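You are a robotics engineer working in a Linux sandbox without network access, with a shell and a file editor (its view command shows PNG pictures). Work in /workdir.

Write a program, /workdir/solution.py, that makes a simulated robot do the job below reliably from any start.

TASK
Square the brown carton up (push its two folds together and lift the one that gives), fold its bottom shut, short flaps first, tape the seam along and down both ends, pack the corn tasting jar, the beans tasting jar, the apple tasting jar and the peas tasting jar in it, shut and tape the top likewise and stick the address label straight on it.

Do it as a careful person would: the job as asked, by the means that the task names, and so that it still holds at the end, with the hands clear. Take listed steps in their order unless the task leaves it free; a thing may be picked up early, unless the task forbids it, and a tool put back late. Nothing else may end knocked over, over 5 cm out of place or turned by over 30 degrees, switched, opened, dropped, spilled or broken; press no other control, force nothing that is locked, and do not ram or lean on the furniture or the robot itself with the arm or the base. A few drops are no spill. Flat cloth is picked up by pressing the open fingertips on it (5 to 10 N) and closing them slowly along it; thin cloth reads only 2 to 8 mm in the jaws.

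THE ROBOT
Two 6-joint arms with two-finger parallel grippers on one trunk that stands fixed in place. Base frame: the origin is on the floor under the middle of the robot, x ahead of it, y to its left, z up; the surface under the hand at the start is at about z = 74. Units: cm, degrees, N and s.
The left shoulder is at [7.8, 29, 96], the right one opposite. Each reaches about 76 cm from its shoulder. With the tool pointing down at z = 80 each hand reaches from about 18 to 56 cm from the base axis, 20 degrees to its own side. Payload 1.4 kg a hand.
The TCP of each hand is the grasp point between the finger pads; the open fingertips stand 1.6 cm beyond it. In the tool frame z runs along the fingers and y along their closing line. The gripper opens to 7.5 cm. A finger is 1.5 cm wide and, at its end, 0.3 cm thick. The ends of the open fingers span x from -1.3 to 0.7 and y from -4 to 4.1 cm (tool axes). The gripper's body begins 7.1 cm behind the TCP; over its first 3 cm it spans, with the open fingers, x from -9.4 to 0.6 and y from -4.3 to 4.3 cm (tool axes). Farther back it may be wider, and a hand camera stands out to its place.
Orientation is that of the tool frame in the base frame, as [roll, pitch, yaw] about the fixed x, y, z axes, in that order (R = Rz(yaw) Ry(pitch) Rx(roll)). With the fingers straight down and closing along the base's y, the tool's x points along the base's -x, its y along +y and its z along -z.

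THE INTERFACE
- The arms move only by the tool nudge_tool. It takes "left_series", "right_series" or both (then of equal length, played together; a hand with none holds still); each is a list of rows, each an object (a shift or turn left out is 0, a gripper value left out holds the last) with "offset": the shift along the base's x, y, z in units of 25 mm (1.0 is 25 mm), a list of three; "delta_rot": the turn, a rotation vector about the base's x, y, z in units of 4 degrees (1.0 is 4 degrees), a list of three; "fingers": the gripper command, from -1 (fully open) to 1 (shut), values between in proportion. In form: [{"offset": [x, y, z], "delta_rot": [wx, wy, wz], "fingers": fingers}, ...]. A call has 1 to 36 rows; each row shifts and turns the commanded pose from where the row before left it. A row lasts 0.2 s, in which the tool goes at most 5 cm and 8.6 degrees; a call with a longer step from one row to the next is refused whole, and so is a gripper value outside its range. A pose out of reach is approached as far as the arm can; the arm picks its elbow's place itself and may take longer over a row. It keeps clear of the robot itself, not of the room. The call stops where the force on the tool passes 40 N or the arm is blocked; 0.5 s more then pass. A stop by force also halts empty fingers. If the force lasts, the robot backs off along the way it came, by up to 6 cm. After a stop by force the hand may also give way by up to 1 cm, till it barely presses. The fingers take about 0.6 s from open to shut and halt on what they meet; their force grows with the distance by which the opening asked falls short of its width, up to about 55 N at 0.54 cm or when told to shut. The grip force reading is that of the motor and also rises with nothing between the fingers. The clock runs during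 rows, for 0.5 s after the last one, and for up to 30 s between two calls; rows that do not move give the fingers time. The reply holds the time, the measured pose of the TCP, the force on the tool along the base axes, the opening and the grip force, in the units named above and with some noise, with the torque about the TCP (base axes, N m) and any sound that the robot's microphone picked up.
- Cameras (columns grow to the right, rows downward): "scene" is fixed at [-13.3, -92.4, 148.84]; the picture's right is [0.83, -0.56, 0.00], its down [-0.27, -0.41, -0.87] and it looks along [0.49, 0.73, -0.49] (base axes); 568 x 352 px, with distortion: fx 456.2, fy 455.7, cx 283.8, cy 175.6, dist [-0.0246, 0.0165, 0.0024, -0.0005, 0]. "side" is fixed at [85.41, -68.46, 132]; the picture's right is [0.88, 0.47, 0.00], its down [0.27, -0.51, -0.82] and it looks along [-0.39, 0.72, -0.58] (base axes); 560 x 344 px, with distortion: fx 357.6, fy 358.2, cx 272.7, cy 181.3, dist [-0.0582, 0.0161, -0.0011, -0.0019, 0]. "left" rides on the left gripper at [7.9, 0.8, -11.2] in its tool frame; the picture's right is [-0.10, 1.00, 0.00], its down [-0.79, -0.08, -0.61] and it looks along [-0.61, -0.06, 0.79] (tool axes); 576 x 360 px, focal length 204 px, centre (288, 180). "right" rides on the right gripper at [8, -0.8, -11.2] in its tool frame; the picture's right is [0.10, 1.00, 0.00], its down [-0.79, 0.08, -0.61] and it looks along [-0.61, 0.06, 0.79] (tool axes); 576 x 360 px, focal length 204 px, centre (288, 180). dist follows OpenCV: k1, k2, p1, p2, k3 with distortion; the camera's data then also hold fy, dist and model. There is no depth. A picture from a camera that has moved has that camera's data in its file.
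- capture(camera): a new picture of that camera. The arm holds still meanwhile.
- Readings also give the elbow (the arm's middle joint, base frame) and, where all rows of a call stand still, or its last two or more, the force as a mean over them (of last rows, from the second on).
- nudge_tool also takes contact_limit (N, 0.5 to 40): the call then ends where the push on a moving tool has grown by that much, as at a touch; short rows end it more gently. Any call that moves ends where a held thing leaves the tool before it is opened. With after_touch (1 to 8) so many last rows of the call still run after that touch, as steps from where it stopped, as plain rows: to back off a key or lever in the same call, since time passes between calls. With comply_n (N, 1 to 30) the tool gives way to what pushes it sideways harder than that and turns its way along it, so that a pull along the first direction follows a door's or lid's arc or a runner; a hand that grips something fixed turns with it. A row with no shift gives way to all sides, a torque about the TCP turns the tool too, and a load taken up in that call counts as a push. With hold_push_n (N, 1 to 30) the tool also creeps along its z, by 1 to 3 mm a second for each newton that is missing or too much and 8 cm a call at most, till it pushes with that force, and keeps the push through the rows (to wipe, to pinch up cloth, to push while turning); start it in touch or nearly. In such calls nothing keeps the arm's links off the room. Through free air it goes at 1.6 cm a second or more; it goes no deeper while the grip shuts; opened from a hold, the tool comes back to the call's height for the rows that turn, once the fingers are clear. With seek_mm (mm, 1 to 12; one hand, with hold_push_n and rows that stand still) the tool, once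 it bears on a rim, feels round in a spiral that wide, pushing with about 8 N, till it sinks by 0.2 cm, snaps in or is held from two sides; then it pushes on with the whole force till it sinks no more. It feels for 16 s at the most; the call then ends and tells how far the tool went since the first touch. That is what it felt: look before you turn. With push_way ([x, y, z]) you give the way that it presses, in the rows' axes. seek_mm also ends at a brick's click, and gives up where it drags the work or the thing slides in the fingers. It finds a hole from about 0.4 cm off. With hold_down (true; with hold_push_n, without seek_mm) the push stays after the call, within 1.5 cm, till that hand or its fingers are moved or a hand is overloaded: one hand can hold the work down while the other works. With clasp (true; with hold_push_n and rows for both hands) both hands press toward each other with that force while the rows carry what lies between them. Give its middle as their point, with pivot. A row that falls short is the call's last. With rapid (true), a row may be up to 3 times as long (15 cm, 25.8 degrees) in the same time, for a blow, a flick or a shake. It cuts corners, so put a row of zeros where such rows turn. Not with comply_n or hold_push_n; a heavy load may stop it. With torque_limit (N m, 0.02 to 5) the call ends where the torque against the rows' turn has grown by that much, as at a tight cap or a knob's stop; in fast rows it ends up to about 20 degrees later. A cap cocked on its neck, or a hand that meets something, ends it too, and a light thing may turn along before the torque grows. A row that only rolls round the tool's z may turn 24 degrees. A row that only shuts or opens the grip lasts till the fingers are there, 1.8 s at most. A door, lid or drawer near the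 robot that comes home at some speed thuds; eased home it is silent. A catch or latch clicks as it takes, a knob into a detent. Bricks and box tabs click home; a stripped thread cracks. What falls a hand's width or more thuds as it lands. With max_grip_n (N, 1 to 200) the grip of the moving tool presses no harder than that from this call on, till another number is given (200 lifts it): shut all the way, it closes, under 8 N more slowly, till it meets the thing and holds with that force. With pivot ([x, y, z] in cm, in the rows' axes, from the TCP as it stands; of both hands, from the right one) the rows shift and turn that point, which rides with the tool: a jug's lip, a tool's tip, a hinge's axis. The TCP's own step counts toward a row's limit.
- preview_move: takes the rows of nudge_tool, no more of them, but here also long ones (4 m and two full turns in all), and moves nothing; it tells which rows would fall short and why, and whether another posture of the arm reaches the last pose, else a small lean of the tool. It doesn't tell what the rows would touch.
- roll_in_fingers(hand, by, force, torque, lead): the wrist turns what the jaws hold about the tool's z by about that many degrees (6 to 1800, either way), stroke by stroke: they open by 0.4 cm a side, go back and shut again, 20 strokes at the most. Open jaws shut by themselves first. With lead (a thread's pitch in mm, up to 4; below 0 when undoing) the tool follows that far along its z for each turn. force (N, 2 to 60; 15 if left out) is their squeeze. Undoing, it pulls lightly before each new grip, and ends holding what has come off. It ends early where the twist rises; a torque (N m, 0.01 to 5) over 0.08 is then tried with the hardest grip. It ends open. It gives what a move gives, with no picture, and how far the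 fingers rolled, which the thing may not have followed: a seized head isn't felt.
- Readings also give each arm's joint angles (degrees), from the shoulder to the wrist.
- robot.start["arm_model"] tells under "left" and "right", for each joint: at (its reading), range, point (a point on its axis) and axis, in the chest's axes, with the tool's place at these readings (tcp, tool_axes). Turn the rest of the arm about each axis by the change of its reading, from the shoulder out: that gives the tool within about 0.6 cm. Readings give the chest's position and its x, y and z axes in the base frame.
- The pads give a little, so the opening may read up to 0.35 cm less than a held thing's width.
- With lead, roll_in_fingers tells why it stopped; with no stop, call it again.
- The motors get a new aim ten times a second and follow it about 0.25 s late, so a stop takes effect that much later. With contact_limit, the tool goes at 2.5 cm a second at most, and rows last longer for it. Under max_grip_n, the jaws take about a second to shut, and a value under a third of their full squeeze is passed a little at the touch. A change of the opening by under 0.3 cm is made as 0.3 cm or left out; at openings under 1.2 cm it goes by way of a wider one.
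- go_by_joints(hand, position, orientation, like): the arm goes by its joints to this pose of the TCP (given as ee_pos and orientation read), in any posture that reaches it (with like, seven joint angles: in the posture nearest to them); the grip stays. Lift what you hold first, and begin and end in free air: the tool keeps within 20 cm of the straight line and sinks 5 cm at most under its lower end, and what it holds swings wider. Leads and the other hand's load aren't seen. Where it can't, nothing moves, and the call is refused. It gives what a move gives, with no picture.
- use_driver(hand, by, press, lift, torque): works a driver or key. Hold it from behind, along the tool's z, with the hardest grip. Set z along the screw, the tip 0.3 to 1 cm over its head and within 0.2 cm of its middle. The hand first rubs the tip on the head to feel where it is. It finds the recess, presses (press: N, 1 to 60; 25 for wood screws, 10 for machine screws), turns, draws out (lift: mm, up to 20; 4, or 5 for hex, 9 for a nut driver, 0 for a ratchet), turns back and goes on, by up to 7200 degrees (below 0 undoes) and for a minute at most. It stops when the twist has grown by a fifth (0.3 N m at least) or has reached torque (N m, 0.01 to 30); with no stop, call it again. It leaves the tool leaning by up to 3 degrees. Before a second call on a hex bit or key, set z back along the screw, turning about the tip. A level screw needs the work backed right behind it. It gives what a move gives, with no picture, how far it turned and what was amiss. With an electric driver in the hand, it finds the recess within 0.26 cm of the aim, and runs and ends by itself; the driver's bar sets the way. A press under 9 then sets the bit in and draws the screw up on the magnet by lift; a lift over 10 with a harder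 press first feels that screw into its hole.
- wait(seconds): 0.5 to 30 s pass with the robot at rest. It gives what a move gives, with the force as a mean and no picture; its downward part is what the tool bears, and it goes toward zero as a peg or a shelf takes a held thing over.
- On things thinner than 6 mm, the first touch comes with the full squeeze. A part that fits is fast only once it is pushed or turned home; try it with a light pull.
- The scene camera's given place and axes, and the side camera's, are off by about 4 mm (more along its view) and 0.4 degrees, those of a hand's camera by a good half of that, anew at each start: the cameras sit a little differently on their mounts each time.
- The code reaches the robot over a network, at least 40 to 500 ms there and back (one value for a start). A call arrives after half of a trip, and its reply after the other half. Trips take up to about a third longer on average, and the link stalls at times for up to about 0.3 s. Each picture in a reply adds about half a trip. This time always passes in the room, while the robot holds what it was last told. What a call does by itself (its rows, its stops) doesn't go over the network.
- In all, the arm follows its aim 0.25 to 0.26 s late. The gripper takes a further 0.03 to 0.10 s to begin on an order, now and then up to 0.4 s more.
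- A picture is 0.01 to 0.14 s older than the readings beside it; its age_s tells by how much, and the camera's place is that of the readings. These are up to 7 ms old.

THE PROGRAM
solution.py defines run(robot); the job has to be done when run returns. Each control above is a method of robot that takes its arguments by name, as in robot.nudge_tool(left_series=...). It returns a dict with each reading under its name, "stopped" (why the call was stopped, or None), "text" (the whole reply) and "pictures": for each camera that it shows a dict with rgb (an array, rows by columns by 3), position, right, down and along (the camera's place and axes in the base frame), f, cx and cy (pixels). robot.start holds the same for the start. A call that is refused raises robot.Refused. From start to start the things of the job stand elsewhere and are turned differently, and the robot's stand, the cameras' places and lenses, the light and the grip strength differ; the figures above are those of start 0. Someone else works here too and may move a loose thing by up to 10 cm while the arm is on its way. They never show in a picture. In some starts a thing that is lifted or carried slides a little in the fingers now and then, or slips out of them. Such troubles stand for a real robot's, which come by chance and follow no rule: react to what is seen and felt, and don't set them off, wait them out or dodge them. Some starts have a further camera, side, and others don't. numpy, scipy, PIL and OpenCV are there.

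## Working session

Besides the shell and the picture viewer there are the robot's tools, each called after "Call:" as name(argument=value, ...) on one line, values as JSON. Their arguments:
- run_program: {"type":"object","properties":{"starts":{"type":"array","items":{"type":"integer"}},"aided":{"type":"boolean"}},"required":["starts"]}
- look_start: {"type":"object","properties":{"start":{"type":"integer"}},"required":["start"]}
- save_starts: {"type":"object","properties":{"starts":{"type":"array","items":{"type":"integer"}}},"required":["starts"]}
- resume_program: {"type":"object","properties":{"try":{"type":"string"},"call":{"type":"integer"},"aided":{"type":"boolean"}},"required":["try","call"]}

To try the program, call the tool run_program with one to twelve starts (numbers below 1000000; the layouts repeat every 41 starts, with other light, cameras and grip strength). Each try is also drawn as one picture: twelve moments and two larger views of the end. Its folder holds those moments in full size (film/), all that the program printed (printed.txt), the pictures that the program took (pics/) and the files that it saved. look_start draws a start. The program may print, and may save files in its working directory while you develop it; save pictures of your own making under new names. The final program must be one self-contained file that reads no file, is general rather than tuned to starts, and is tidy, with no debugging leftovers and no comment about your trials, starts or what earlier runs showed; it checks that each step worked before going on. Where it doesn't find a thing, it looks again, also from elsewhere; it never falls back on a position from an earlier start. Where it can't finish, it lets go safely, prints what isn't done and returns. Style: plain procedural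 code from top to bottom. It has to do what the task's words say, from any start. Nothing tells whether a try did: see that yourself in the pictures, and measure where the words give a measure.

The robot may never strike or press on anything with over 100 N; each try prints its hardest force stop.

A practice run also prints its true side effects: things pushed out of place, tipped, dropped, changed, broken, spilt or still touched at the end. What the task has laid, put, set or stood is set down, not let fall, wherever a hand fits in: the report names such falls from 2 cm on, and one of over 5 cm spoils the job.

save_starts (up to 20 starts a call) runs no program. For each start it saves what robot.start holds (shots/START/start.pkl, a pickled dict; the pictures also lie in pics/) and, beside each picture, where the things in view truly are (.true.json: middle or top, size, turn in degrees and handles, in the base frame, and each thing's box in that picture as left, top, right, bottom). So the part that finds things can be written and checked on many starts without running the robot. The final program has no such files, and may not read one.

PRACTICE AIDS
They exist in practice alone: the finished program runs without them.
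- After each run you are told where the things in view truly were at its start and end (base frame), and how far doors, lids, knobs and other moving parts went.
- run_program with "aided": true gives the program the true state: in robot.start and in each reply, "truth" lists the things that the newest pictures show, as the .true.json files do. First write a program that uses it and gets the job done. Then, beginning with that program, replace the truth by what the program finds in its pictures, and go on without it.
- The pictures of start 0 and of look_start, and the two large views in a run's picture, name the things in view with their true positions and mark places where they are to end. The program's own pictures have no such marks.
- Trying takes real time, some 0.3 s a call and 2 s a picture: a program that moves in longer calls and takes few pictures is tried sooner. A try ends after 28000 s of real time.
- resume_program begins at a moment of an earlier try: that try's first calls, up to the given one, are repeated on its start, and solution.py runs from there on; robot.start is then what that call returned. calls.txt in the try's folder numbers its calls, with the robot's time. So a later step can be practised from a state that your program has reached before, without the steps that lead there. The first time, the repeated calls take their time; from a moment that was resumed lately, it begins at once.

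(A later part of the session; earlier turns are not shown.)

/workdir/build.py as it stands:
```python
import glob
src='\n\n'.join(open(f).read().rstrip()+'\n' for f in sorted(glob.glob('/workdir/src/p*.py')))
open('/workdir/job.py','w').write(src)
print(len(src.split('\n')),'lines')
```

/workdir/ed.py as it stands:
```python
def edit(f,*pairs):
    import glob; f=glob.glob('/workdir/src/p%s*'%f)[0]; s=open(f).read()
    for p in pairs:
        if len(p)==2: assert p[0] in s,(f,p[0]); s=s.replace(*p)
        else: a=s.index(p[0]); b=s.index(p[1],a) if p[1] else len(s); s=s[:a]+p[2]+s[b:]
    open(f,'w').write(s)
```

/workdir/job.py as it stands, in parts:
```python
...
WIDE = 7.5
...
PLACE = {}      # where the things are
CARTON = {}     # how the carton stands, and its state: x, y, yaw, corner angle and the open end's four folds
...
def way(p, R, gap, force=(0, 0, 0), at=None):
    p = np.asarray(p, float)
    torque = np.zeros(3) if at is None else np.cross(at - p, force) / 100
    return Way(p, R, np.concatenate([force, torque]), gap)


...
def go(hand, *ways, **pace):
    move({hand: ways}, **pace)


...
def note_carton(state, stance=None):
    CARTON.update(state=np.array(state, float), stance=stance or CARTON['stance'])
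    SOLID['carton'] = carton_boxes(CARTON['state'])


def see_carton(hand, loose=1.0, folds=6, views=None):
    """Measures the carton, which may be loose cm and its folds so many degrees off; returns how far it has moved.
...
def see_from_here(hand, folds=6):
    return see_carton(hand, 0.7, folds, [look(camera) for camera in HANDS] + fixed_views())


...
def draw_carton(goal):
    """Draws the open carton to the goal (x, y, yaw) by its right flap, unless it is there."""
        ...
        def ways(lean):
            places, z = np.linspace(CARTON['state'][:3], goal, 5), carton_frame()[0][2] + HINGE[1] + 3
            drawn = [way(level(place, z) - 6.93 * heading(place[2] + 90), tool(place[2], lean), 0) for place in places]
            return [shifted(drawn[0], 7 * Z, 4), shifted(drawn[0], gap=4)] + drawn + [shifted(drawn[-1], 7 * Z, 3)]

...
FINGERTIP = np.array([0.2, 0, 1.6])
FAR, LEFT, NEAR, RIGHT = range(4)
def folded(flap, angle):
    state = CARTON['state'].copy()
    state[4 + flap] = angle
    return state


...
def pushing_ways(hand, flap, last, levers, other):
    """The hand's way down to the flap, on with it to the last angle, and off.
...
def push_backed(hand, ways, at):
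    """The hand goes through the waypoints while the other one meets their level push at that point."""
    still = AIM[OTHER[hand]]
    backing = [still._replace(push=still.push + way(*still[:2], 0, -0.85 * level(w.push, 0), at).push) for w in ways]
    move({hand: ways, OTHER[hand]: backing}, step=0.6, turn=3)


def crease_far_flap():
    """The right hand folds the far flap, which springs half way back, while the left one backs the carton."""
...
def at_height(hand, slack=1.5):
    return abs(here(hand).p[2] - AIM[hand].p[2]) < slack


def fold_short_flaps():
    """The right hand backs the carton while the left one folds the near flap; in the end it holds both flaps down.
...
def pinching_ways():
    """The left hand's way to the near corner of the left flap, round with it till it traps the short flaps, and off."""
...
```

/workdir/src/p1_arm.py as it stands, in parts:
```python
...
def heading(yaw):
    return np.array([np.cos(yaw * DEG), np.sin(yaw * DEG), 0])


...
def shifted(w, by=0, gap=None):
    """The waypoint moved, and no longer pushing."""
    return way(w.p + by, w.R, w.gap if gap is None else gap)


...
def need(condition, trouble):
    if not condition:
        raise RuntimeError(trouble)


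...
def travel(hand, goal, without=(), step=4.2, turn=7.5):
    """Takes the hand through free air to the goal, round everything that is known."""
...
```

```bash
cd /workdir && cat src/p5_square.py src/p7_carry.py src/pb*.py; cat dev.py; cat solution.py
```

```text
# ---------------------------------------------------------------- squaring the carton and standing it up

def outline(place, half_x, half_y):
    """Points round a rectangle on the table."""
    corners = np.array([(1, 1, 0), (-1, 1, 0), (-1, -1, 0), (1, -1, 0), (1, 1, 0)]) * [half_x, half_y, 0]
    return level(place, TABLE + 0.5) + pieces(corners, 10)[:, 0] @ spin(Z, place[2]).T


def others():
    return solids('table', 'flat carton', 'carton')


PUSHER = {'left': (0.2, -0.3, 1.6), 'right': (0.2, -2, 1.6)}      # the fingertips that push on the folds


def squaring_way(hand, place, angle, force, tilt, lean, height=0.3):
    """The hand at its fold of the flat carton, pushing so hard, while the short walls stand at this angle.

    Once the walls are nearly upright, the right hand's other finger presses on the top, and that holds the carton.
    """
    ex, s = heading(place[2]), SIDE[hand]
    diagonal = (19 + 13.5 * np.cos(angle * DEG)) * ex + 13.5 * np.sin(angle * DEG) * Z
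    crease = level(place, TABLE + 0.35) - np.interp(angle, [58, 88], [16.25, 12.25]) * ex
    lean = np.interp(angle, [65, 94], [lean, {'left': 35, 'right': 10}[hand]])
    if hand == 'left':
        gap, crease = 0, crease + (height + np.interp(angle, [40, 50, 60], [-0.35, 0.4, 1.2])) * Z
        push, at = force * dot(unit(diagonal), ex) * ex - np.interp(angle, [40, 50], [4, 0]) * Z, crease
    else:
        gap, crease = 4, crease + diagonal + np.interp(angle, [30, 70, 94], [height - 0.82, 0, -0.3]) * Z
        on_top = np.interp(angle, [84, 94], [0, 1])
        press = np.interp(angle, [98, 108, 120, 135], [15, 10, 6, 5]) * Z + np.interp(angle, [96, 110], [5, 2]) * ex
        push, at = (on_top - 1) * force * unit(diagonal) - on_top * press, crease - 4 * on_top * ex
    R = spin(ex, tilt) @ tool(place[2] + 90 + 90 * s, lean, -90 * s)
    return way(crease + 0.02 * level(push, 0) - R @ PUSHER[hand], R, gap, push, at)


def squaring_plan(place):
    """How each hand is to be held for squaring the carton at this place, and the room that this leaves."""
    grips, least = {}, 9
    for hand, angles, leans in (('left', [9, 65, 95], (33, 27)), ('right', [9, 50, 70, 95, 136], (25,))):
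        def plan(*grip):
            at = squaring_way(hand, place, 2, 0, *grip)
            return ([shifted(at, (0.6 + up / 5) * SIDE[hand] * heading(place[2]) + up * Z) for up in (8, 5, 0)]
                    + [squaring_way(hand, place, angle, 22 if angle < 20 else 6, *grip) for angle in angles])

        grips[hand], spare = choose(hand, plan, product((-24, -12, 0, 12, 24), leans), others(),
                                    lambda tilt, lean: abs(tilt) / 40 - lean / 40)
        least = min(least, spare)
    return grips, min(least, standing_plan(np.r_[place - 4.5 * heading(place[2]), 90], 'lying')[1])


SAG = 10        # by so much the carton hangs back from the flap that it is lifted by


def standing_ways(state, stance, tilt, facing, half_turn, pitch, nearer):
    """The right hand's way to the uppermost flap, on till the carton hangs from it, down at the work place, and off."""
    if stance == 'lying':
        turn, hinge, deep, after = 0, 6.93 * heading(state[3]) + HINGE[1] * Z, 16, 'on legs'
    else:
        turn, hinge, deep, after = -90, 9.68 * Y + HINGE[0] * Z, 8.9, 'upright'
    origin, axes = carton_frame(state, stance)
    axes, place = axes @ spin(Z, turn), standing_place(after)

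    def grip(origin, axes, bend=0, gap=0):
        return way(origin + axes @ (hinge + 3 * Z), axes @ spin(X, -bend) @ spin(Y, tilt) * [facing, -facing, -1], gap)

    at = grip(origin, axes, pitch, WIDE)
    ways = [shifted(at, -7.5 * at.R[:, 2]), shifted(at, 0.6 * Z), shifted(at, 2.8 * Z - 1.5 * axes[:, 2], 1.2 + pitch / 35)]
    for raised in np.linspace(pitch - SAG, 70, 4):
        height = TABLE + 3 + (deep - hinge[2]) * np.sin(raised * DEG) + hinge[1] * np.cos(raised * DEG)
        ways.append(grip(level(origin + (place - origin) * nearer * raised / 70, height), axes @ spin(X, -raised), SAG))
    down = grip(level(place, STANCES[after][1]), spin(Z, place[2] + turn + half_turn))
    return ways + [shifted(down, 4.5 * Z), down, shifted(down, 6 * Z - 3 * heading(place[2]), 4)]


def standing_plan(state, stance):
    options = product((-24, -12, 0, 12, 24), (1, -1), (0, 180), (20, 35), (0.4, 1))
    grip, spare = choose('right', lambda *grip: standing_ways(state, stance, *grip), options, others(),
                         lambda tilt, facing, half_turn, pitch, nearer: (abs(tilt) + pitch) / 60)
    return standing_ways(state, stance, *grip), spare


def squaring_place(gain):
    """The nearest place with room to square the carton; it is worth moving only for this gain in room."""
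    now = PLACE['flat carton']
    places = np.array([now] + list(product(range(30, 48, 2), range(-32, -3, 2), range(-125, -44, 10))))
    best = -99, now
    for place in places[np.argsort(norm((places - now) * [1, 1, 0.25]))]:
        swept = distance(np.array([outline(p, 17.2, 11.4) for p in np.linspace(now, place, 9)]), others()).min(1)
        spare = min(swept.min() + max(0, 1 - swept[0]), on_table(outline(place, 16.5, 4.5)).min() + 2)
        if spare > best[0]:
            spare = min(spare + 0.3, squaring_plan(place)[1]) + gain * (place == now).all()
            best = max(best, (spare, place), key=lambda result: result[0])
        if best[0] > 1.2:
            break
    return best[1]


def sliding_ways(goal):
    """For each hand, its way to draw the flat carton to the goal with the fingertips pressed on it."""
    now, ways = PLACE['flat carton'], {}
    for hand, spots in (('left', (-14, -9)), ('right', (4, 9, 13))):
        def plan(along, across, twist, lean, roll):
            tips = [level(place, TABLE + 0.9) + spin(Z, place[2]) @ [along, across, 0] for place in np.linspace(now, goal, 5)]
            R = tool(bearing(tips[2] - SHOULDER[hand]) + twist, lean, roll)
            drawn = [way(tip - 1.6 * R[:, 2], R, 0, -7 * Z + 2.3 * unit(tip - last)) for last, tip in zip(tips[:1] + tips, tips)]
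            return [shifted(drawn[0], up * Z) for up in (6, 0.7)] + drawn + [shifted(drawn[-1], up * Z) for up in (0.7, 6)]

        options = product(spots, (-8, -3, 2), (-25, 0, 25), (0, 20, 40, 55), (-50, 0, 50))
        grip, _ = choose(hand, plan, options, others(), other=ways.get('left'),
                         cost=lambda along, across, twist, lean, roll: (abs(across) - abs(along)) / 30 + (lean + abs(roll)) / 200)
        ways[hand] = plan(*grip)
    return ways


def slide_flat(goal):
    ways = sliding_ways(goal)
    for hand in HANDS:
        park(hand)
    for hand in HANDS:
        travel(hand, ways[hand][0])
    if look_again('flat carton', 'right') < 1.5:
        travel('right', ways['right'][0])
        for part, step in ((slice(1, 2), 2), (slice(2, -1), 0.8), (slice(-1, None), 2)):
            move({hand: ways[hand][part] for hand in HANDS}, step=step)
        note('flat carton', goal)
        look_again('flat carton', 'right')


def raise_walls(place, grips, height):
    """Pushes the folds together and lifts the right one; False, with the hands off again, if it does not give.

    It only gives to a push along the line between its creases, so both fingertips first feel for the table.
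    """
    def both(angles, forces):
        move({hand: [squaring_way(hand, place, *push, *grips[hand], wanted[hand]) for push in zip(angles, forces)]
              for hand in HANDS}, step=0.7, turn=2.5)
        return norm(fingertip('right') - fingertip('left'))

    def fingertip(hand):
        return here(hand).p + here(hand).R @ PUSHER[hand]

    def hands_at(heights, push=0):
        move({hand: [way(w.p + heights[hand] * Z, w.R, w.gap, -push * Z)] for hand, w in beside.items()}, step=0.3)
        return {hand: np.clip(fingertip(hand)[2] - TABLE, -0.9, 1.6) for hand in HANDS}

    ex = heading(place[2])
    beside = {hand: shifted(squaring_way(hand, place, 2, 0, *grips[hand], 0), off * ex)
              for hand, off in (('left', -0.6), ('right', 0.8))}
    move({hand: [shifted(w, 1.3 * Z)] for hand, w in beside.items()}, step=1.5)
    table = hands_at(hands_at({'left': 0, 'right': 0}, 5), 2.5)
    wanted = {'left': table['left'] - 0.3, 'right': table['right'] + height}
    wanted['right'] += 0.7 * (wanted['right'] - hands_at(wanted)['right'])
    hands_at(wanted)
    go('right', shifted(AIM['right'], -1.6 * ex), step=0.4)
    place = place + dot(fingertip('left') - level(place, 0) + 16.25 * ex, ex) * ex
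    span = both([2, 2], [8, 9])
    if (abs(span - 32.5) > 1.6 or abs(both([9, 9], [22, 22]) - span) > 1.6
            or abs(both([16, 28, 40], [22, 14, 8]) - span + 1.9) > 1.3):
        both([2], [1])
        move({hand: [shifted(AIM[hand], 1.5 * Z), shifted(w, 6 * Z)] for hand, w in beside.items()}, step=1.5)
        return False
    both(range(43, 96, 4), [6] * 14)
    note_carton(np.r_[place - 2.8 * ex, 91, np.zeros(4)], 'lying')
    PLACE['flat carton'] = place
    del SOLID['flat carton']
    return True


def overbend(place, grip):
    """Bends the corners well past square and holds them there, since they spring back."""
    ex = heading(place[2])
    go('left', shifted(here('left'), -1.2 * ex + 0.3 * Z), step=0.4)
    go('left', shifted(AIM['left'], -ex + 8 * Z), step=2)
    park('left')
    bent = [squaring_way('right', place, angle, 0, *grip) for angle in range(97, 137, 3)]
    go('right', *bent, step=0.8, turn=2.5)
    pause(15)
    eased = [way(w.p, w.R, w.gap, -7 * Z) for w in bent[::-1]]
    go('right', *eased, shifted(bent[0], 2 * ex + 0.5 * Z), shifted(bent[0], 4 * ex + 5 * Z), step=0.8, turn=2.5)
    note_carton(np.r_[place - 4.5 * ex, 90, np.zeros(4)])


def square_up():
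    PLACE['work'] = work_place()
    heights = [0.6, 0.45, 0.75, 0.6, 0.3, 0.9]
    for gain in [0.5] + [1.2] * 11:
        goal = squaring_place(gain)
        if (goal != PLACE['flat carton']).any():
            slide_flat(goal)
            continue
        grips, _ = squaring_plan(goal)
        ready = {hand: shifted(squaring_way(hand, goal, 2, 0, *grips[hand]), 1.6 * SIDE[hand] * heading(goal[2]) + 5 * Z)
                 for hand in ('right', 'left')}
        for hand in ready:
            travel(hand, ready[hand])
        if look_again('flat carton', 'right') < 0.7:
            travel('right', ready['right'])
            if raise_walls(PLACE['flat carton'], grips, heights.pop(0)):
                overbend(PLACE['flat carton'], grips['right'])
                see_carton('right', loose=2.5, folds=3)
                need(CARTON['state'][3] > 70, 'the carton does not stay square')
                return
            need(heights, 'the carton does not open')
    need(False, 'there is no room to square the carton')


def polar(place):
    """How far and which way the place lies from the right shoulder, and how it is turned against that way."""
    out = level(place - SHOULDER['right'], 0)
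    return np.array([norm(out), bearing(out), place[2] - bearing(out)])


def clear_place(radius, first, turn, spots=()):
    """A place for the carton on an arc round the right shoulder, as near the first bearing as there is room.

    At the spots, which are given in the carton's axes, a tool or a finger needs room too.
    """
    def worth(place):
        rooms = [distance(level(place, 0) + spin(Z, place[2]) @ spot, others()) - 4 for spot in spots]
        return min(0, distance(outline(place, 9.9, 8.1), others()).min() - 1.5, *rooms) + 0.06 * place[2]

    return max((level(SHOULDER['right'] + radius * heading(a), a + turn) for a in np.arange(first, 0, -0.5)), key=worth)


def work_place():
    """Where the flaps are folded, as (x, y, yaw): within the right hand's reach, and as near the left as can be."""
    for azimuth in range(30, 0, -1):
        place = level(SHOULDER['right'] + 41 * heading(azimuth), -30)
        if distance(outline(place, 9.9, 7.1), others()).min() > 3:
            break
    return place + max(0, 1 - on_table(outline(place, 9.9, 7.1)).min()) * X


def standing_place(stance):
    return PLACE['work'] if stance == 'on legs' else clear_place(42, 19, -13.5)


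def stand_up(stance):
    """Takes the carton by its uppermost flap and stands it at the work place with that end up."""
    for _ in range(3):
        ways = approach('right', lambda: standing_plan(CARTON['state'], CARTON['stance'])[0], see_from_here)
        go('right', ways[1], step=1.5)
        set_jaws('right', ways[2].gap)
        go('right', ways[2], step=1)
        if set_jaws('right', 0, 6, max_grip_n=25) > 0.12:
            break
        go('right', ways[1], ways[0])
    else:
        need(False, 'the carton\'s flap is not gripped')
    go('right', *ways[3:-3], step=1.2, turn=5)
    above, down, clear = ways[-3:]
    note_carton(np.r_[standing_place(stance), CARTON['state'][3:]], stance)
    hold('right', down, 0.7, carton_frame()[0], carton_model(CARTON['state'])[0][::5, 0], 0.3)
    travel('right', above, without=['carton'], step=2, turn=5)
    go('right', shifted(down, 0.6 * Z), step=0.6)
    del HELD['right']
    set_jaws('right', 4, max_grip_n=200)
    go('right', clear, step=1.5)
    see_carton('right', loose=2, folds=8)
    draw_carton(standing_place(stance))


def draw_carton(goal):
    """Draws the open carton to the goal (x, y, yaw) by its right flap, unless it is there."""
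    def plan():
        def ways(lean):
            places, z = np.linspace(CARTON['state'][:3], goal, 5), carton_frame()[0][2] + HINGE[1] + 3
            drawn = [way(level(place, z) - 6.93 * heading(place[2] + 90), tool(place[2], lean), 0) for place in places]
            return [shifted(drawn[0], 7 * Z, 4), shifted(drawn[0], gap=4)] + drawn + [shifted(drawn[-1], 7 * Z, 3)]

        return ways(*choose('right', ways, product(range(0, 46, 5)), others(), lambda lean: lean / 30)[0])

    for _ in range(4):
        if (np.abs(CARTON['state'][:3] - goal) < [2, 2, 5]).all():
            return
        _, at, *drawn, clear = approach('right', plan, see_from_here)
        go('right', at, step=1.5)
        set_jaws('right', 0, 6, max_grip_n=40)
        go('right', *drawn, step=0.7, turn=3)
        set_jaws('right', 3, max_grip_n=200)
        go('right', clear, step=1.5)
        note_carton(np.r_[goal, CARTON['state'][3:]])
        see_carton('right', 1.2)
    need(False, 'the carton does not go where it is drawn')
# ---------------------------------------------------------------- moving the carton with both hands

def clasping_way(hand, middle, yaw, lean, off=0, squeeze=0):
    """The hand beside the carton, the back of one finger flat on its long wall."""
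    out, straight = -SIDE[hand] * heading(yaw + 90), tool(yaw, lean)
    R, spot = straight @ spin(X, -11 * SIDE[hand]), middle + (7.1 + off) * out
    gap = 1.2 if CARTON['stance'] == 'upright' else WIDE
    return way(spot + 2.5 * straight[:, 2] - R @ [0, (gap / 2 + 0.35) * SIDE[hand], 1.6], R, gap, -squeeze * out, spot)


def clasping_ways(hand, poses, squeeze):
    """The hand's way to the carton, on through the poses (middle, yaw, lean) and off."""
    def beside(pose):
        above = shifted(clasping_way(hand, *pose, 2), np.interp(pose[2], [0, 25], [2, 5]) * Z)
        return [above, clasping_way(hand, *pose, 1.3), clasping_way(hand, *pose)]

    return beside(poses[0]) + [clasping_way(hand, *pose, 0, squeeze) for pose in poses] + beside(poses[-1])[::-1]


def clasping_rooms(paths, squeeze):
    return np.min([room(hand, [clasping_ways(hand, poses, squeeze) for poses in paths], others()) for hand in HANDS], 0)


def carry(plan, squeeze):
    """Clasps the carton and takes it through the poses that the plan gives for where it is then seen."""
    for _ in range(4):
        for hand in HANDS:
            travel(hand, clasping_ways(hand, plan(), squeeze)[0])
        if see_from_here('right', 4) < 1:
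            break
    ways = {hand: clasping_ways(hand, plan(), squeeze) for hand in HANDS}
    travel('right', ways['right'][0])
    for part, step, turn in ((slice(3), 1.2, 5), (slice(3, 4), 0.4, 2), (slice(4, -3), 1.2, 5), (slice(-3, None), 0.8, 3)):
        move({hand: ways[hand][part] for hand in HANDS}, step=step, turn=turn)


def shift_carton(goal):
    """Slides the carton over the table to the goal (x, y, yaw), unless it is there; when full, it lags in the turn."""
    def plan():
        now, height = CARTON['state'][:3], carton_frame()[0][2] + 1.5
        places = np.linspace(now, goal + np.clip(2 * (goal - now), -lag, lag) * Z, 4)
        paths = [[(level(place, height), place[2], lean) for place in places] for lean in leans]
        return paths[np.argmax(clasping_rooms(paths, squeeze))]

    squeeze, lag, leans = (4, 0, range(0, 71, 10)) if CARTON['stance'] == 'on legs' else (9, 4, range(15, 46, 10))
    for slack in (1, 1, 1.2, 1.5, 2):
        if (np.abs(polar(CARTON['state'][:3]) - polar(goal)) < slack * np.array([1, 2, 2])).all():
            return
        carry(plan, squeeze)
        note_carton(np.r_[goal, CARTON['state'][3:]])
        see_carton('right', 1.2, 4)
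    need(False, 'the carton does not go where it is pushed')


def tipping_poses(lean, high, goal, turn):
    """The way of the clasped spot, so high over the carton's middle: up, round till the open end faces the robot, and down.

    What the hands' turn falls short of a quarter, the carton makes up between them as it is set down.
    """
    spot, poses = CARTON['state'][:3] - 2 * heading(CARTON['state'][2]), []
    for angle, place in zip(np.linspace(0, turn, 7), np.linspace(spot, goal + high * heading(goal[2]), 7)):
        height = TABLE + 1.5 + dot(heading(angle), np.array([11.1 + high, 11.8, 0]))
        poses.append((level(place, height), place[2], lean - angle))
    landing = level(place, STANCES['on end'][1] + 2.1), goal[2], lean - turn
    return [(level(spot, STANCES['on legs'][1] + high), spot[2], lean)] + poses + [landing]


def tipping_plan():
    """How to clasp the carton, and where to set it on its end so that the right hand can take it on."""
    now, best = CARTON['state'][:3], (-99, None)
    grips = list(product(range(58, 83, 4), (0, 2.2)))
    rooms = clasping_rooms([tipping_poses(*grip, now, 90)[:2] for grip in grips], 8)
    grip = grips[np.argmax(np.minimum(rooms, 1) + [lean / 30 - high / 8 for lean, high in grips])]
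    options = [(*grip, now + shift, turn) for shift in product(range(-14, 1, 2), (-3, 0, 3, 6), (-15, 0, 10))
               for turn in (90, 82, 74) if on_table(level(now + shift, 0)) > 7]
    feet = np.array([outline(goal - 3.3 * heading(goal[2]), 8.1, 7.1) for *_, goal, _ in options])
    rooms = np.minimum(clasping_rooms([tipping_poses(*option) for option in options], 8), distance(feet, others()).min(1) - 0.7)
    rooms = np.minimum(rooms, 1.5) + 0.05 * rooms - [(90 - turn) / 20 for *_, turn in options]
    for k in np.argsort(-rooms)[:30]:
        if rooms[k] > best[0]:
            best = max(best, (min(rooms[k], standing_plan(np.r_[options[k][2], 90], 'on end')[1]), k))
    return options[best[1]]


def turn_over():
    lean, high, goal, turn = tipping_plan()
    carry(lambda: tipping_poses(lean, high, goal, turn), 8)
    note_carton(np.r_[goal, 90, np.zeros(4)], 'on end')
    park('left')
    see_carton('right', 2, 3)
    stand_up('upright')
# ---------------------------------------------------------------- the job

def fold_shut():
    draw_carton(PLACE['work'])
    fold_short_flaps()
    fold_long_flaps()


def let_go(hand):
    """Stops pushing, sets down what the hand holds, and takes the hand clear."""
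    go(hand, shifted(AIM[hand]), step=0.5)
    if hand in HELD:
        home = shifted(HELD[hand]['home'], gap=0)
        travel(hand, shifted(home, 3 * Z), step=2)
        go(hand, home, step=0.4)
        del HELD[hand]
    set_jaws(hand, min(WIDE, reading(hand, 'grip_width') + 1.5))
    park(hand)


def run(robot):
    steps = [('finding the things', lambda: find_things(survey())), ('squaring the carton', square_up),
             ('standing it up', lambda: stand_up('on legs')), ('folding its bottom', fold_shut),
             ('taping its bottom', tape_seam), ('turning it over', turn_over)]
    steps += [('packing jar %d' % (k + 1), lambda slot=slot: pack_jar(slot)) for k, slot in enumerate(SLOTS)]
    steps += [('folding the top', fold_shut), ('taping the top', tape_seam), ('sticking the label on', stick_label)]
    connect(robot)
    for k, (_, step) in enumerate(steps):
        try:
            step()
        except (RuntimeError, robot.Refused) as trouble:
            print('Stopped: %s. Not done: %s.' % (trouble, ', '.join(name for name, _ in steps[k:])))
            break
    for hand in HANDS:
        try:
            let_go(hand)
        except (RuntimeError, robot.Refused) as trouble:
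            print('The %s hand is not clear: %s.' % (hand, trouble))
import sys,pickle,time,os,traceback
sys.path.insert(0,'/workdir')
import job
from job import *
np.set_printoptions(precision=2,suppress=True,linewidth=170)
TRUE={}
def tone(rgb):
    red, green, blue = cv2.split(np.log(cv2.GaussianBlur(rgb.astype(np.float32), (0, 0), 0.6) + 12))
    return cv2.merge([green, 3 * (red - green), 1.5 * (green - blue)])
def slim(views): return [{k:(x.astype(np.float16) if k=='clear' else x) for k,x in v.items() if k!='tone'} for v in views]
def fat(views): return [dict(v,clear=v['clear'].astype(np.float32),tone=tone(v['rgb'])) for v in views]
class Spy:
    def __init__(s,robot): s.robot=robot; s.start=robot.start; s.n=0; s.note(robot.start)
    def note(s,r):
        for t in r.get('truth',[]): TRUE[t['name'].replace('brown carton ','')]=dict(t,call=s.n)
        for l in r.get('text','').split('\n'):
            if s.n and l and not l.startswith(('left_','right_','clock','chest','stopped','picture','A new','truth')) and 'joints allow' not in l and not(l.startswith('heard') and 'thud' not in l and 'snap' not in l) and 'left_ee_pos' in r:
                print('  NOTE',s.n,l.replace(' hand out of reach, approached as far as the arm can','').replace('a rip','r')[:200])
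    def __getattr__(s,name):
        def call(**kw):
            s.n+=1; r=getattr(s.robot,name)(**kw)
            if name!='capture': r.pop('truth',None); s.moved=s.n
            if r.get('stopped'): print('  STOP',s.n,str(r['stopped'])[:80])
            s.note(r); return r
        return call
def true_places(T):
    P={}
    if 'inside' in T:
        i=T['inside']; P['flat carton']=np.r_[(np.array(i['top'])+4*heading(i['yaw']+90)+6.75*heading(i['yaw']))[:2],i['yaw']]
    for k,n,d in [('board','tasting jar board',0),('label','address label',90),('gun','red tape gun',0)]+[(j,j+' tasting jar',0) for j in ('corn','beans','apple','peas')]:
        if n in T: P[k]=np.r_[T[n]['centre'][:2],T[n]['yaw']+d]
    return P
def true_carton(tag='',brief=False):
    T={k:t for k,t in TRUE.items() if t['call']>LINK['robot'].moved}; sh=None
    for n in ('left wall','right wall','back wall'):
        if n in T: sh=T[n]['now'] if n!='back wall' else 180-T[n]['now']
    if sh is None: return print(tag,'no truth')
    k=np.cos(sh*DEG)*6.8; s=np.sin(sh*DEG); W={'front':(-k,-6.9*s,4.55),'back':(k,6.9*s,4.55),'left':(-9.7,0,4.2),'right':(9.7,0,4.2)}; A=[]; B=[]
    for w,(a,b,h) in W.items():
        n='brown carton' if w=='front' else w+' wall'
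        if n in T: A.append([a,b,0]); B.append(T[n]['centre'])
        for e,sg in (('top',-1),('bottom',1)):
            if '%s %s flap'%(w,e) in T: A.append([a,b,sg*h]); B.append(T['%s %s flap'%(w,e)]['pivot'])
    A=np.array(A); B=np.array(B); M=Rotation.align_vectors(B-B.mean(0),A-A.mean(0))[0].as_matrix(); O=B.mean(0)-M@A.mean(0)
    o,ax=carton_frame(); end='bottom' if M[:,2]@ax[:,2]>0 else 'top'; f=[]
    for d in (X,Y,-X,-Y):
        w=max(W,key=lambda w:unit(M@[*W[w][:2],0])@ax@d); t=T.get('%s %s flap'%(w,end)); f.append('%d'%round(t['now']) if t else '?')
    x=M[:,0]*np.sign(M[:,0]@ax[:,0]); z=M[:,2]*np.sign(M[:,2]@ax[:,2]); r=Rotation.from_matrix(np.c_[x,np.cross(z,x),z]@ax.T).as_rotvec(degrees=True)
    if brief: return print(tag,'| d%.1f %.1f %.1f r%d %d %d s%d'%(*(O-o)@ax,*r.round(),sh),*f)
    st=CARTON['state']; print(tag,'n%d t%d'%(LINK['robot'].n,LINK['now']['clock']),'est %.1f %.1f y%d s%d'%tuple(st[:4]),*st[4:].round().astype(int),'| true d%.1f %.1f %.1f r%d %d %d s%d'%(*(O-o),*r.round(),sh),*f)
SCORE=[0]
def spy_on():
    f0,s0=job.fit,job.see_carton
    def fit(*a,**k):
        r=f0(*a,**k); SCORE[0]=r[1]; return r
    def see(*a,**k):
        try: return s0(*a,**k)
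        finally: true_carton('see %.2f'%SCORE[0])
    job.fit,job.see_carton=fit,see; n0=job.send; l0=job.settle
    def trace(*a): print(LINK['robot'].n,*a,file=open('trace.txt','a'))
    def send(tracks,*a,**k):
        r=n0(tracks,*a,**k); f=[x.name for x in traceback.extract_stack() if x.name not in('send','go','move','both')][-1]
        trace(f,*['%s tip%s d%s F%s T%s w%.1f'%(h[0],(here(h).p+1.6*here(h).R[:,2]).round(1),(here(h).p-AIM[h].p).round(1),reading(h,'force').round().astype(int),reading(h,'wrist_torque').round(1),reading(h,'grip_width')) for h in tracks]); return r
    def settle(v,k,p):
        r=l0(v,k,p); trace('settle',k,len(v),r[0].round(1),'%.2f'%r[1]); return r
    k0=job.look
    def look_(c):
        r=k0(c); pickle.dump((LINK['robot'].n,{k:v for k,v in LINK['now'].items() if k[:4] in('left','righ')},{k:getattr(job,k) for k in STATE}),open('looks.pkl','ab')); return r
    job.send,job.settle,job.look=send,settle,look_
STATE=('SENT','AIM','HELD','FAULT','PLACE','SOLID','CARTON')
def save(name):
    pickle.dump(({k:getattr(job,k) for k in STATE},{k:v for k,v in LINK.items() if k not in('robot','now')},LINK['robot'].n,LINK['now']['clock']),open('state_%s.pkl'%name,'wb')); print('== %s n%d t%d'%(name,LINK['robot'].n,LINK['now']['clock']))
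def restore(robot):
    import glob
    for f in sorted(glob.glob('/workdir/runs/*/state_*.pkl'),reverse=True):
        S,L,n,t=pickle.load(open(f,'rb'))
        if abs(t-robot.start['clock'])<0.25 and all(norm(S['SENT'][h][0]-robot.start[h+'_ee_pos'])<6 for h in HANDS):
            for k in STATE: getattr(job,k).clear(); getattr(job,k).update(S[k])
            LINK.update(L,robot=robot,now=robot.start); robot.n=robot.moved=n; return f.split('state_')[1][:-4]
    raise RuntimeError('no state for %s'%robot.start['clock'])
def practise(robot,steps):
    out=sys.stdout; sys.stdout=open('log.txt','w',1)
    try: r=practise_(robot,steps)
    finally: sys.stdout=out
    print(r)
def practise_(robot,steps):
    robot=Spy(robot); spy_on(); names=[n for n,_ in steps]
    if robot.start['clock']>1: steps=steps[names.index(restore(robot))+1:]
    else: connect(robot)
    for n,f in steps:
        try: f()
        except Exception as e:
            m=' '.join(['FAILED',n,'n%d'%robot.n,repr(e)[:200]]+['%s:%d'%(x.name,x.lineno) for x in traceback.extract_tb(e.__traceback__)[1:] if 'job' in x.filename and x.name not in('need','go','move')]); print(m); save('failed'); [look(h) for h in HANDS]; fixed_views(); 'state' in CARTON and true_carton('end'); return m
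        LINK['now']=robot.wait(seconds=0.5); save(n)
    return 'done'
def short(tag=''):
    for c in ('scene','side','left','right'):
        if c in LINK['cameras']:
            LINK['robot'].capture(camera=c)
            if sum(t['call']>LINK['robot'].moved for k,t in TRUE.items() if 'flap' in k)>=7: break
    true_carton(tag,True)
def watch(*names,every=99):
    m0=job.move
    def move(ways,**k):
        if not any(x.name in names for x in traceback.extract_stack()[-4:]): return m0(ways,**k)
        for i in range(0,len(list(ways.values())[0]),every):
            r=m0({h:w[i:i+every] for h,w in ways.items()},**k); o,ax=carton_frame()
            short(' '.join('%s%s F%s'%(h[0],((here(h).p+1.6*here(h).R[:,2]-o)@ax).round(1),(reading(h,'force')@ax).round().astype(int)) for h in ways).replace('  ',' ').replace('[ ','['))
        return r
    job.move=move
def log_rolls():
    r0=job.roll
    def roll(*a,**k):
        r=r0(*a,**k); o,ax=held_frame('right',here('right')); A=carton_frame()[1]; side=((o+ax@ROLLER-carton_top())@A)[1]
        print(LINK['robot'].n,*['%g'%x for x in np.round(a[-1],1)],'-> %.1f %.1f y%.1f'%(*r,side),'F%d %d'%tuple((reading('right','force')@A)[::2]),'T%.2f'%(reading('right','wrist_torque')@A)[1],'l%d'%(np.arcsin(ax[:,0]@A[:,0])/DEG),'a%d %d'%tuple((ax[:,2]@A)[::2]/DEG),'rip'*LINK['now']['text'].split('heard')[-1].count(' rip')*heard('rip'),'snap'*heard('snap')); return r
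    job.roll=roll
def log_checks():
    t0=job.tape_shown
    def ts(*a):
        r=t0(*a); print('shown',r.round(2)); return r
    job.tape_shown=ts
    h0=job.see_in_hand
    def sih(hand,kind,*a):
        b=HELD[hand]['frame']; r=h0(hand,kind,*a); c=HELD[hand]['frame']; m=np.array([0,0,KINDS[kind].height])
        print('inhand',kind,'%.2f'%r,(c[0]+c[1]@m-b[0]-b[1]@m).round(1),Rotation.from_matrix(c[1]@b[1].T).as_rotvec(degrees=True).round()); return r
    job.see_in_hand=sih
def steps():
    return ([('found',lambda:find_things(survey())),('squared',job.square_up),('stood',lambda:job.stand_up('on legs')),('short',job.fold_short_flaps),('folded',job.fold_long_flaps),
      ('taped',job.tape_seam),('turned',job.turn_over)]+[(j,lambda k=k:job.pack_jar(k)) for j,k in zip(JARS,SLOTS)]
      +[('drawn',lambda:job.draw_carton(PLACE['work'])),('short2',job.fold_short_flaps),('folded2',job.fold_long_flaps),('taped2',job.tape_seam)]+([('labelled',job.stick_label)] if hasattr(job,'stick_label') else []))

def log_label():
    s0=job.see_label
    def sl(v,m,y,*a):
        r=s0(v,m,y,*a); t=TRUE['address label']; print('label n%d'%LINK['robot'].n,'exp',m.round(1),round(y,1),'seen',r[0].round(1),'%.2f'%r[1],'true',t['centre'],t['yaw']+90,t['foot_top_z'],t['call']); return r
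    job.see_label=sl
import sys; sys.path.insert(0,'/workdir')
from dev import *
def run(robot):
    watch('push_backed',every=2); log_checks(); log_label()
    practise(robot,steps())
```

```bash
cd /workdir && cat > tmp/e.py <<'E'
from ed import edit
edit(6,("def fold_short_flaps():","def pinching_ways():",'''def fold_short_flaps():
    """The right hand backs the carton while the left one folds the near flap; in the end it holds both flaps down."""
    def holding_both():
        return [shifted(straddling_way(angle, 5.7, -3.3)) for angle in (30, 50, 65, 80, 94)]

    for _ in range(4):
        draw_carton(PLACE['work'])
        if CARTON['state'][4 + FAR] < 35:
            crease_far_flap()
        see_from_here('right', [10, 3, 10, 3])
        ahead, backing = heading(CARTON['state'][2]), straddling_way(0, -0.3)
        near = pushing_ways('left', NEAR, 84, (5.8, 3), [backing, holding_both()[-1]])
        travel('right', shifted(backing, 1.3 * ahead + 7 * Z))
        go('right', shifted(backing, 1.3 * ahead), backing, step=1)
        travel('left', near[0])
        push_backed('left', near[1:-1], backing.p)
        note_carton(folded(NEAR, 80 if at_height('left') else 55))
        go('right', shifted(backing, ahead), shifted(backing, ahead + 7 * Z), step=1)
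        see_from_here(None, [10, 3, 10, 3])
        *ways, last = holding_both()
        go('right', shifted(ways[0], Z), *ways, way(last.p, last.R, WIDE, -6.5 * Z), step=0.6, turn=3)
        go('left', shifted(near[-2], Z), near[-1], step=0.8)
        if at_height('right'):
            note_carton(np.r_[CARTON['state'][:4], 92, CARTON['state'][5], 92, CARTON['state'][7]])
            return
        go('right', shifted(last, 8 * Z), step=1)
        note_carton(folded(NEAR, 25))
        see_carton('right', 1.5, [15, 3, 15, 3])
    need(False, 'the short flaps do not go down')


'''),
("def straddling_way(angle, lever, aside=0, gap=WIDE):","def straddling_way(angle, lever, aside=0):"),
("w = way(spot - R @ (FINGERTIP - (gap / 2 + 0.1) * Y), R, gap, force, spot)","w = way(spot - R @ (FINGERTIP - (WIDE / 2 + 0.1) * Y), R, WIDE, force, spot)"))
E
./py tmp/e.py && python3 build.py && cat ed.py && cat runs/114_start62/log.txt | tail -30; ls runs | tail -20
```

```text
2085 lines
def edit(f,*pairs):
    import glob; f=glob.glob('/workdir/src/p%s*'%f)[0]; s=open(f).read()
    for p in pairs:
        if len(p)==2: assert p[0] in s,(f,p[0]); s=s.replace(*p)
        else: a=s.index(p[0]); b=s.index(p[1],a) if p[1] else len(s); s=s[:a]+p[2]+s[b:]
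    open(f,'w').write(s)
== found n46 t72
see 0.51 n120 t231 est 42.4 -28.9 y-68 s92 -1 -2 -1 0 | true d0.3 0.3 0.0 r0 0 0 s92 0 0 0 0
== squared n121 t233
see 0.45 n125 t236 est 42.3 -28.8 y-68 s92 1 -1 -1 0 | true d0.3 0.3 0.0 r0 0 0 s92 0 0 0 0
  STOP 128 stopped in row 2 (right hand): the held thing left the tool; the commanded pose 
see 0.51 n140 t260 est 46.2 -22.9 y-29 s89 1 -6 1 1 | true d0.2 0.2 0.1 r0 0 0 s89 0 -5 0 0
== stood n141 t262
see 0.44 n153 t283 est 46.8 -22.9 y-26 s86 46 -3 -3 2 | true d0.2 0.3 0.1 r0 0 0 s87 49 -6 2 0
  STOP 158 stopped in row 15 (right hand): the force on the tool passed its limit at 43 N (
  NOTE 158 stops so far: 1, the hardest at 43 N
FAILED short n158 RuntimeError('a move was cut short') fold_short_flaps:1430
== failed n158 t302
end n162 t302 est 46.8 -22.9 y-26 s86 46 -3 -3 2 | true d1.0 -2.2 0.1 r0 0 4 s86 48 -8 61 -2
114_start44
114_start60
114_start62
114_start75
114_start77
115_start62
116_start44
117_start41
117_start42
117_start44
117_start46
117_start47
117_start51
117_start52
117_start60
117_start62
117_start75
117_start77
117_start78
118_start62
```

```bash
cd /workdir && cp tmp/sol_main.py solution.py && cat solution.py && cat src/p8_tape.py
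```

```text
import sys; sys.path.insert(0,'/workdir')
from dev import *
def run(robot):
    log_checks(); log_label()
    practise(robot,steps())
# ---------------------------------------------------------------- taping

ROLLER = np.array([14.2, -5.05, 76.9])      # the middle of the gun's roller, as the gun lies
END = 11.05                                 # from the carton's middle to the roller's, when that is on a short wall


def frame_of(name):
    return level(PLACE[name], 0), spin(Z, PLACE[name][2])


def holding(hand, origin, axes, force=(0, 0, 0), at=None):
    """The waypoint that puts the frame of what the hand holds there."""
    offset, turn = HELD[hand]['frame']
    return way(origin - axes @ turn.T @ offset, axes @ turn.T, 0, force, at)


def held_frame(hand, w):
    offset, turn = HELD[hand]['frame']
    return w.p + w.R @ offset, w.R @ turn


def see_in_hand(hand, kind, spread):
    """Measures how the thing sits in the fingers, shifted along and turned about the tool's axes; returns the score."""
    def frame(x):
        turn = Rotation.from_rotvec(x[3:], degrees=True).as_matrix()
        return x[:3] + turn @ held['frame'][0], turn @ held['frame'][1]

    held, now = HELD.pop(hand), here(hand)
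    views, HELD[hand] = [look(hand)], held
    x, score = fit(views, lambda x: placed(placed(KINDS[kind].shape, *frame(x)), now.p, now.R), np.zeros(6), spread)
    held['frame'] = frame(x)
    return score


def gun_grip():
    origin, axes = frame_of('gun')
    at = way(origin + axes @ [-6, -1.85, 76.1], axes @ tool(0, 30), 4.9)
    return [shifted(at, 9 * Z), at]


def take_gun():
    for _ in range(3):
        above, at = approach('right', gun_grip, lambda hand: look_again('gun', hand))
        go('right', shifted(at, 2.2 * Z), step=1)
        if norm(here('right').p - AIM['right'].p) < 0.9:
            go('right', at, step=0.5)
            if 1.4 < set_jaws('right', 0, 5, max_grip_n=200) < 3:
                break
            set_jaws('right', at.gap)
        go('right', above, step=1.5)
    else:
        need(False, 'the tape gun is not gripped')
    origin, axes = frame_of('gun')
    balls = [level(3.9 * X + Y + 2.8 * heading(a), 76.9) for a in range(0, 360, 60)] + [(9, -3.5, 76.9), (13, -3, 76.9)]
    hold('right', at, 4.1, origin + axes @ [3.5, 0, 76.9], origin + np.array(balls) @ axes.T, 2.9)
    HELD['right']['frame'] = (origin - at.p) @ at.R, at.R.T @ axes
    del SOLID['gun']
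    go('right', shifted(above, gap=0), step=1.2)
    see_gun()


def see_gun():
    score = see_in_hand('right', 'gun', [0.4, 0.1, 0.4, 0.7, 4, 0.7])
    need(reading('right', 'grip_width') > 1.4 and score > 0.2, 'the tape gun has slipped')


def put_gun_back():
    travel('right', shifted(holding('right', *frame_of('gun')), 9 * Z), step=3)
    see_gun()
    down = holding('right', *frame_of('gun'))
    go('right', shifted(down, 2 * Z), step=1.5)
    go('right', down, down._replace(push=way(down.p, down.R, 0, -2.5 * Z, level(PLACE['gun'], 77)).push), step=0.35, turn=1)
    del HELD['right']
    AIM['right'] = down
    set_jaws('right', 5.5)
    note('gun', PLACE['gun'])
    go('right', shifted(AIM['right'], 9 * Z), step=2)


def carton_top():
    return carton_frame()[0] + (HINGE[1] + 0.18) * Z


def rolling_way(ahead, up, lean, forward=0, down=0):
    """The gun's roller over the seam, so far ahead of and above the middle of the top, pushing forward and down."""
    yaw = CARTON['state'][2]
    roller, axes = carton_top() + ahead * heading(yaw) + up * Z, spin(Z, yaw) @ spin(Y, 90 - lean) @ spin(X, 90)
    return holding('right', roller - axes @ ROLLER, axes, forward * heading(yaw) - down * Z, roller)


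def roll(*spots, step=0.4):
    """Moves the roller through these spots and returns how far ahead and how high it has got."""
    go('right', *[rolling_way(*spot) for spot in spots], step=step, turn=5 * step)
    origin, axes = held_frame('right', here('right'))
    return ((origin + axes @ ROLLER - carton_top()) @ carton_frame()[1])[::2]


def steadying_ways(spots, skews, forward, gun_ways):
    """The left hand's way down to press on the top against the gun, a finger on each side of one of these spots."""
    def plan(ahead, aside, skew, lean):
        R, spot = tool(yaw + skew, lean), carton_top() + carton_frame()[1] @ [ahead, aside, 0]
        gap = 3 if aside else 4.7 / np.cos(skew * DEG)
        w = way(spot - R @ [0.6, 0, 1.6], R, gap, forward * heading(yaw) - 26 * Z, spot)
        return [shifted(w, 6.5 * Z), shifted(w, Z)] + [w] * len(gun_ways)

    yaw, options = CARTON['state'][2], [spot + grip for spot in spots for grip in product(skews, range(20, 66, 5))]
    grip, _ = choose('left', plan, options, others(), lambda ahead, aside, skew, lean: (abs(ahead) + lean / 10) / 10,
                     near=[carton_boxes(np.r_[CARTON['state'][:4], [90] * 4])], other=gun_ways[:1] * 2 + gun_ways)
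    return plan(*grip)[:3]


def tape_wall(wall, first, last, force):
    """Rolls along an end wall from one (height, lean) to another, pressing harder till the tape is heard to unroll."""
    down = np.sign(force)
    for force in force + down * np.array([0, 2, 4]):
        roll((wall, *first), (wall, *first, 0.75 * force))
        ahead, _ = roll((wall, first[0] - down / 2, first[1], force, down), (wall, *last, force, down))
        if heard('rip') and abs(ahead - wall) < 1.5:
            return ahead, force
        roll((wall, *last), (1.15 * wall, *last), (1.15 * wall, *first), step=0.8)
    need(False, 'the tape does not stick to an end of the carton')


def tape_far_end():
    """Sticks the tape on the far wall and rolls it up and over the rim; returns how far ahead that wall is felt."""
    roll((END + 2.5, -1, 28), (END + 2, -5.7, 19), step=1.5)
    wall, force = tape_wall(END, (-5.7, 17), (-1.3, 24), -6.5)
    for up in np.arange(-0.9, 1.6, 0.35):
        ahead, height = roll((END, up, 25, 0.8 * force, -1))
        if wall - ahead > 0.3:
            break
    over = height + 1.8 - np.sqrt(1.44 - (1.2 - np.clip(wall - ahead, 0, 1.2)) ** 2)
    for lift in (0.2, 0.6, 1.0):
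        if roll((wall - 1, over + lift, 26, -3), (wall - 2.3, over + lift, 26, -2, 6))[0] < wall - 1.3:
            return wall
    need(False, 'the tape gun does not get over the carton\'s rim')


def tape_near_end(wall):
    """Rolls the tape over the near rim and down the wall, and tips the gun till its blade cuts."""
    over = roll((wall + 3, 1.2, 51, -1.5, 9))[1]
    roll((wall + 1.6, over, 51, -1.5, 6))
    over = np.clip(over, 0.5, 1.7)
    wall, force = tape_wall(wall, (over - 3, 51), (over - 7.3, 49), 8.5)
    for lean in range(44, 25, -3):
        roll((wall, over - 7.2, lean, 0.9 * force, 1))
        if heard('snap'):
            roll((wall, over - 7, lean), (wall - 2.5, over - 7, lean - 4), (wall - 2.5, 2, 28), step=1)
            return
    need(False, 'the tape is not cut')


def run_tape():
    first = [rolling_way(END + 2.5, 3.5, 33), rolling_way(END, -5, 17, -8), rolling_way(5, 1.2, 24, 0, 14)]
    steady = approach('left', lambda: steadying_ways(product((-3, -4.5, -6), [0]), range(-50, 1, 10), 3, first), see_from_here)
    go('left', *steady[1:], step=0.5)
    note_carton(np.r_[CARTON['state'][:4], [90] * 4])
    travel('right', rolling_way(END + 2.5, 3.5, 33), step=3)
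    see_gun()
    see_from_here(None, 2)
    wall = tape_far_end() - 2 * END
    roll((7.5, 1.2, 25, -1.5, 11), (5, 1.2, 24, -1.5, 14))
    go('left', *steady[1::-1], step=1.2)
    park('left')
    roll((-4, 1.2, 36, -1.5, 14), (-6, 1.2, 51, -1.5, 9))
    last = [rolling_way(-6, 1.2, 51), rolling_way(-END, -5, 51, 8), rolling_way(-END, -5, 30, 8)]
    steady = steadying_ways(product((1, 3, 5), (2, 3.5)), range(-80, 1, 10), -3, last)
    travel('left', steady[0])
    go('left', steady[1], step=1.5)
    go('left', steady[2], step=0.35)
    tape_near_end(wall)
    go('left', *steady[1::-1], step=1.2)
    park('left')


def tape_shown(views, start, end, out):
    """How much more orange than the card beside it each stretch of this line is, on the face that looks out so."""
    origin, axes = carton_top(), carton_frame()[1]
    points = origin + (np.linspace(start, end, 6)[:, None] + np.outer([-0.6, 0, 0.6, -5.6, -4.8, 4.8, 5.6], Y)) @ axes.T
    shown = [np.zeros(6)]
    for view in views:
        pixels = project(view, points)
        seen = (sample(view['clear'], pixels) > 990).all(1) & (unit(view['at'] - points[:, 1]) @ axes @ out > 0.25)
        orange = sample(view['tone'], pixels)[..., 1:].sum(-1)
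        shown.append(seen * (orange[:, :3].min(1) - np.median(orange[:, 3:], axis=1)))
    return np.max(shown, axis=0)


def seam_is_taped():
    """Whether the tape shows along the top and down the near end; the far end is heard to stick."""
    near_rim, views = carton_top() - 9.85 * heading(CARTON['state'][2]), fixed_views()
    for turn in (-15, 15, -45):
        views.append(glance('right', near_rim, 22, turn))
        see_carton('right', 0.7, 3, views)
        along, down = tape_shown(views, -8 * X, 8 * X, Z), tape_shown(views, (-9.85, 0, -1.2), (-9.85, 0, -3), -X)
        if min(along.min(), down.min()) > 0.25:
            return True
    return False


def taping_place():
    """The right wrist only gets round both ends of the carton if that stands just so."""
    radius, turn = (43.5, -20.5) if CARTON['stance'] == 'on legs' else (44.3, -14.5)
    return clear_place(radius, 30, turn, carton_top() * Z + [(14.3, 0, -3.5), (18.2, 0, 5.5), (1.5, 8.8, -4)])


def tape_seam():
    for _ in range(2):
        shift_carton(taping_place())
        take_gun()
        run_tape()
        put_gun_back()
        if seam_is_taped():
            return
    need(False, 'the seam is not taped')
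```

Call:
resume_program(try="114_start62", call=141, aided=true)

```text
start 62: the program ran to its end; ended at 395 s after 68 calls; force stops 2, the hardest at 59 N; side effects: gift back bottom is still touched; gift front bottom is still touched; picture: runs/119_start62/film.png
truly, at the start (base frame, cm): corn tasting jar middle [35.7, 5.9, 77.9], turned -99.0 degrees; brown carton inside top [44.8, -22.8, 81.1], turned -123.0 degrees; beans tasting jar middle [34.4, -3.0, 77.9], turned -99.0 degrees; apple tasting jar middle [44.2, 4.6, 77.9], turned -99.0 degrees; peas tasting jar middle [42.9, -4.3, 77.9], turned -99.0 degrees; address label middle [54.8, 2.1, 81.5], turned -86.0 degrees; brown carton front bottom flap middle [41.4, -20.6, 74.2], turned to 0.0 degrees (shut 90.0, open 0.0); brown carton back bottom flap middle [34.1, -31.9, 75.0], turned to 0.0 degrees (shut 90.0, open 0.0); brown carton left bottom flap middle [43.3, -18.5, 74.8], turned to 0.0 degrees (shut 90.0, open 0.0); tasting jar board middle [39.3, 0.8, 74.4], turned -99.0 degrees; brown carton right bottom flap middle [32.9, -34.5, 74.4], turned to -0.0 degrees (shut 90.0, open 0.0); brown carton back wall middle [40.8, -36.3, 75.0], turned to 178.0 degrees (shut 90.0, open 0.0); brown carton left wall middle [49.7, -22.7, 74.8], turned to 2.0 degrees (shut 90.0, open 0.0); brown carton right wall middle [39.3, -38.6, 74.4], turned to 2.0 degrees (shut 90.0, open 0.0); brown carton left top flap middle [56.0, -26.8, 74.8], turned to 0.0 degrees (shut 90.0, open 0.0); brown carton front top flap middle [54.9, -29.3, 74.2], turned to 0.0 degrees (shut 90.0, open 0.0)
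truly, at the end (base frame, cm): brown carton middle [47.7, -28.6, 85.0], turned 17.0 degrees; corn tasting jar middle [35.7, 6.0, 77.9], turned -99.0 degrees; brown carton inside top [45.7, -22.1, 89.1], turned 17.0 degrees; beans tasting jar middle [34.4, -2.9, 77.9], turned -99.0 degrees; apple tasting jar middle [44.2, 4.6, 77.9], turned -99.0 degrees; peas tasting jar middle [42.9, -4.2, 77.9], turned -99.0 degrees; address label middle [54.8, 2.1, 81.5], turned -86.0 degrees; brown carton back bottom flap middle [44.8, -16.8, 93.0], turned to 25.1 degrees (shut 90.0, open 0.0); brown carton front bottom flap middle [47.8, -28.8, 93.0], turned to 0.9 degrees (shut 90.0, open 0.0); brown carton right bottom flap middle [51.9, -20.0, 89.5], turned to 87.9 degrees (shut 90.0, open 0.0); brown carton left bottom flap middle [40.0, -24.1, 90.1], turned to 76.6 degrees (shut 90.0, open 0.0); brown carton back wall middle [44.3, -15.2, 85.4], turned to 92.9 degrees (shut 90.0, open 0.0); brown carton front top flap middle [47.3, -27.3, 77.2], turned to 19.6 degrees (shut 90.0, open 0.0); brown carton left wall middle [36.7, -24.8, 85.2], turned to 87.1 degrees (shut 90.0, open 0.0); brown carton right wall middle [55.2, -19.1, 85.2], turned to 87.1 degrees (shut 90.0, open 0.0); brown carton left top flap middle [36.7, -24.6, 77.6], turned to 0.0 degrees (shut 90.0, open 0.0)
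truly, parts that move: brown carton front bottom flap turns from 90 (shut) to 0 (open) degrees: 0 at the start, -8.9 to 1.8 on the way, 0.9 at the end; brown carton back bottom flap turns from 90 (shut) to 0 (open) degrees: 0 at the start, -10.8 to 47.5 on the way, 25.1 at the end; brown carton left bottom flap turns from 90 (shut) to 0 (open) degrees: 0 at the start, 0 to 83.8 on the way, 76.6 at the end; brown carton right bottom flap turns from 90 (shut) to 0 (open) degrees: -0 at the start, -0 to 98 on the way, 87.9 at the end; brown carton back wall turns from 90 (shut) to 0 (open) degrees: 178 at the start, 90.8 to 178 on the way, 92.9 at the end; brown carton left wall turns from 90 (shut) to 0 (open) degrees: 2 at the start, 2 to 89.2 on the way, 87.1 at the end; brown carton right wall turns from 90 (shut) to 0 (open) degrees: 2 at the start, 2 to 89.2 on the way, 87.1 at the end; brown carton left top flap turns from 90 (shut) to 0 (open) degrees: 0 at the start, 0 to 0 on the way, 0 at the end
FAILED folded n205 RuntimeError('a move was cut short') fold_long_flaps:1498 push_shut:1481 push_backed:1412
```

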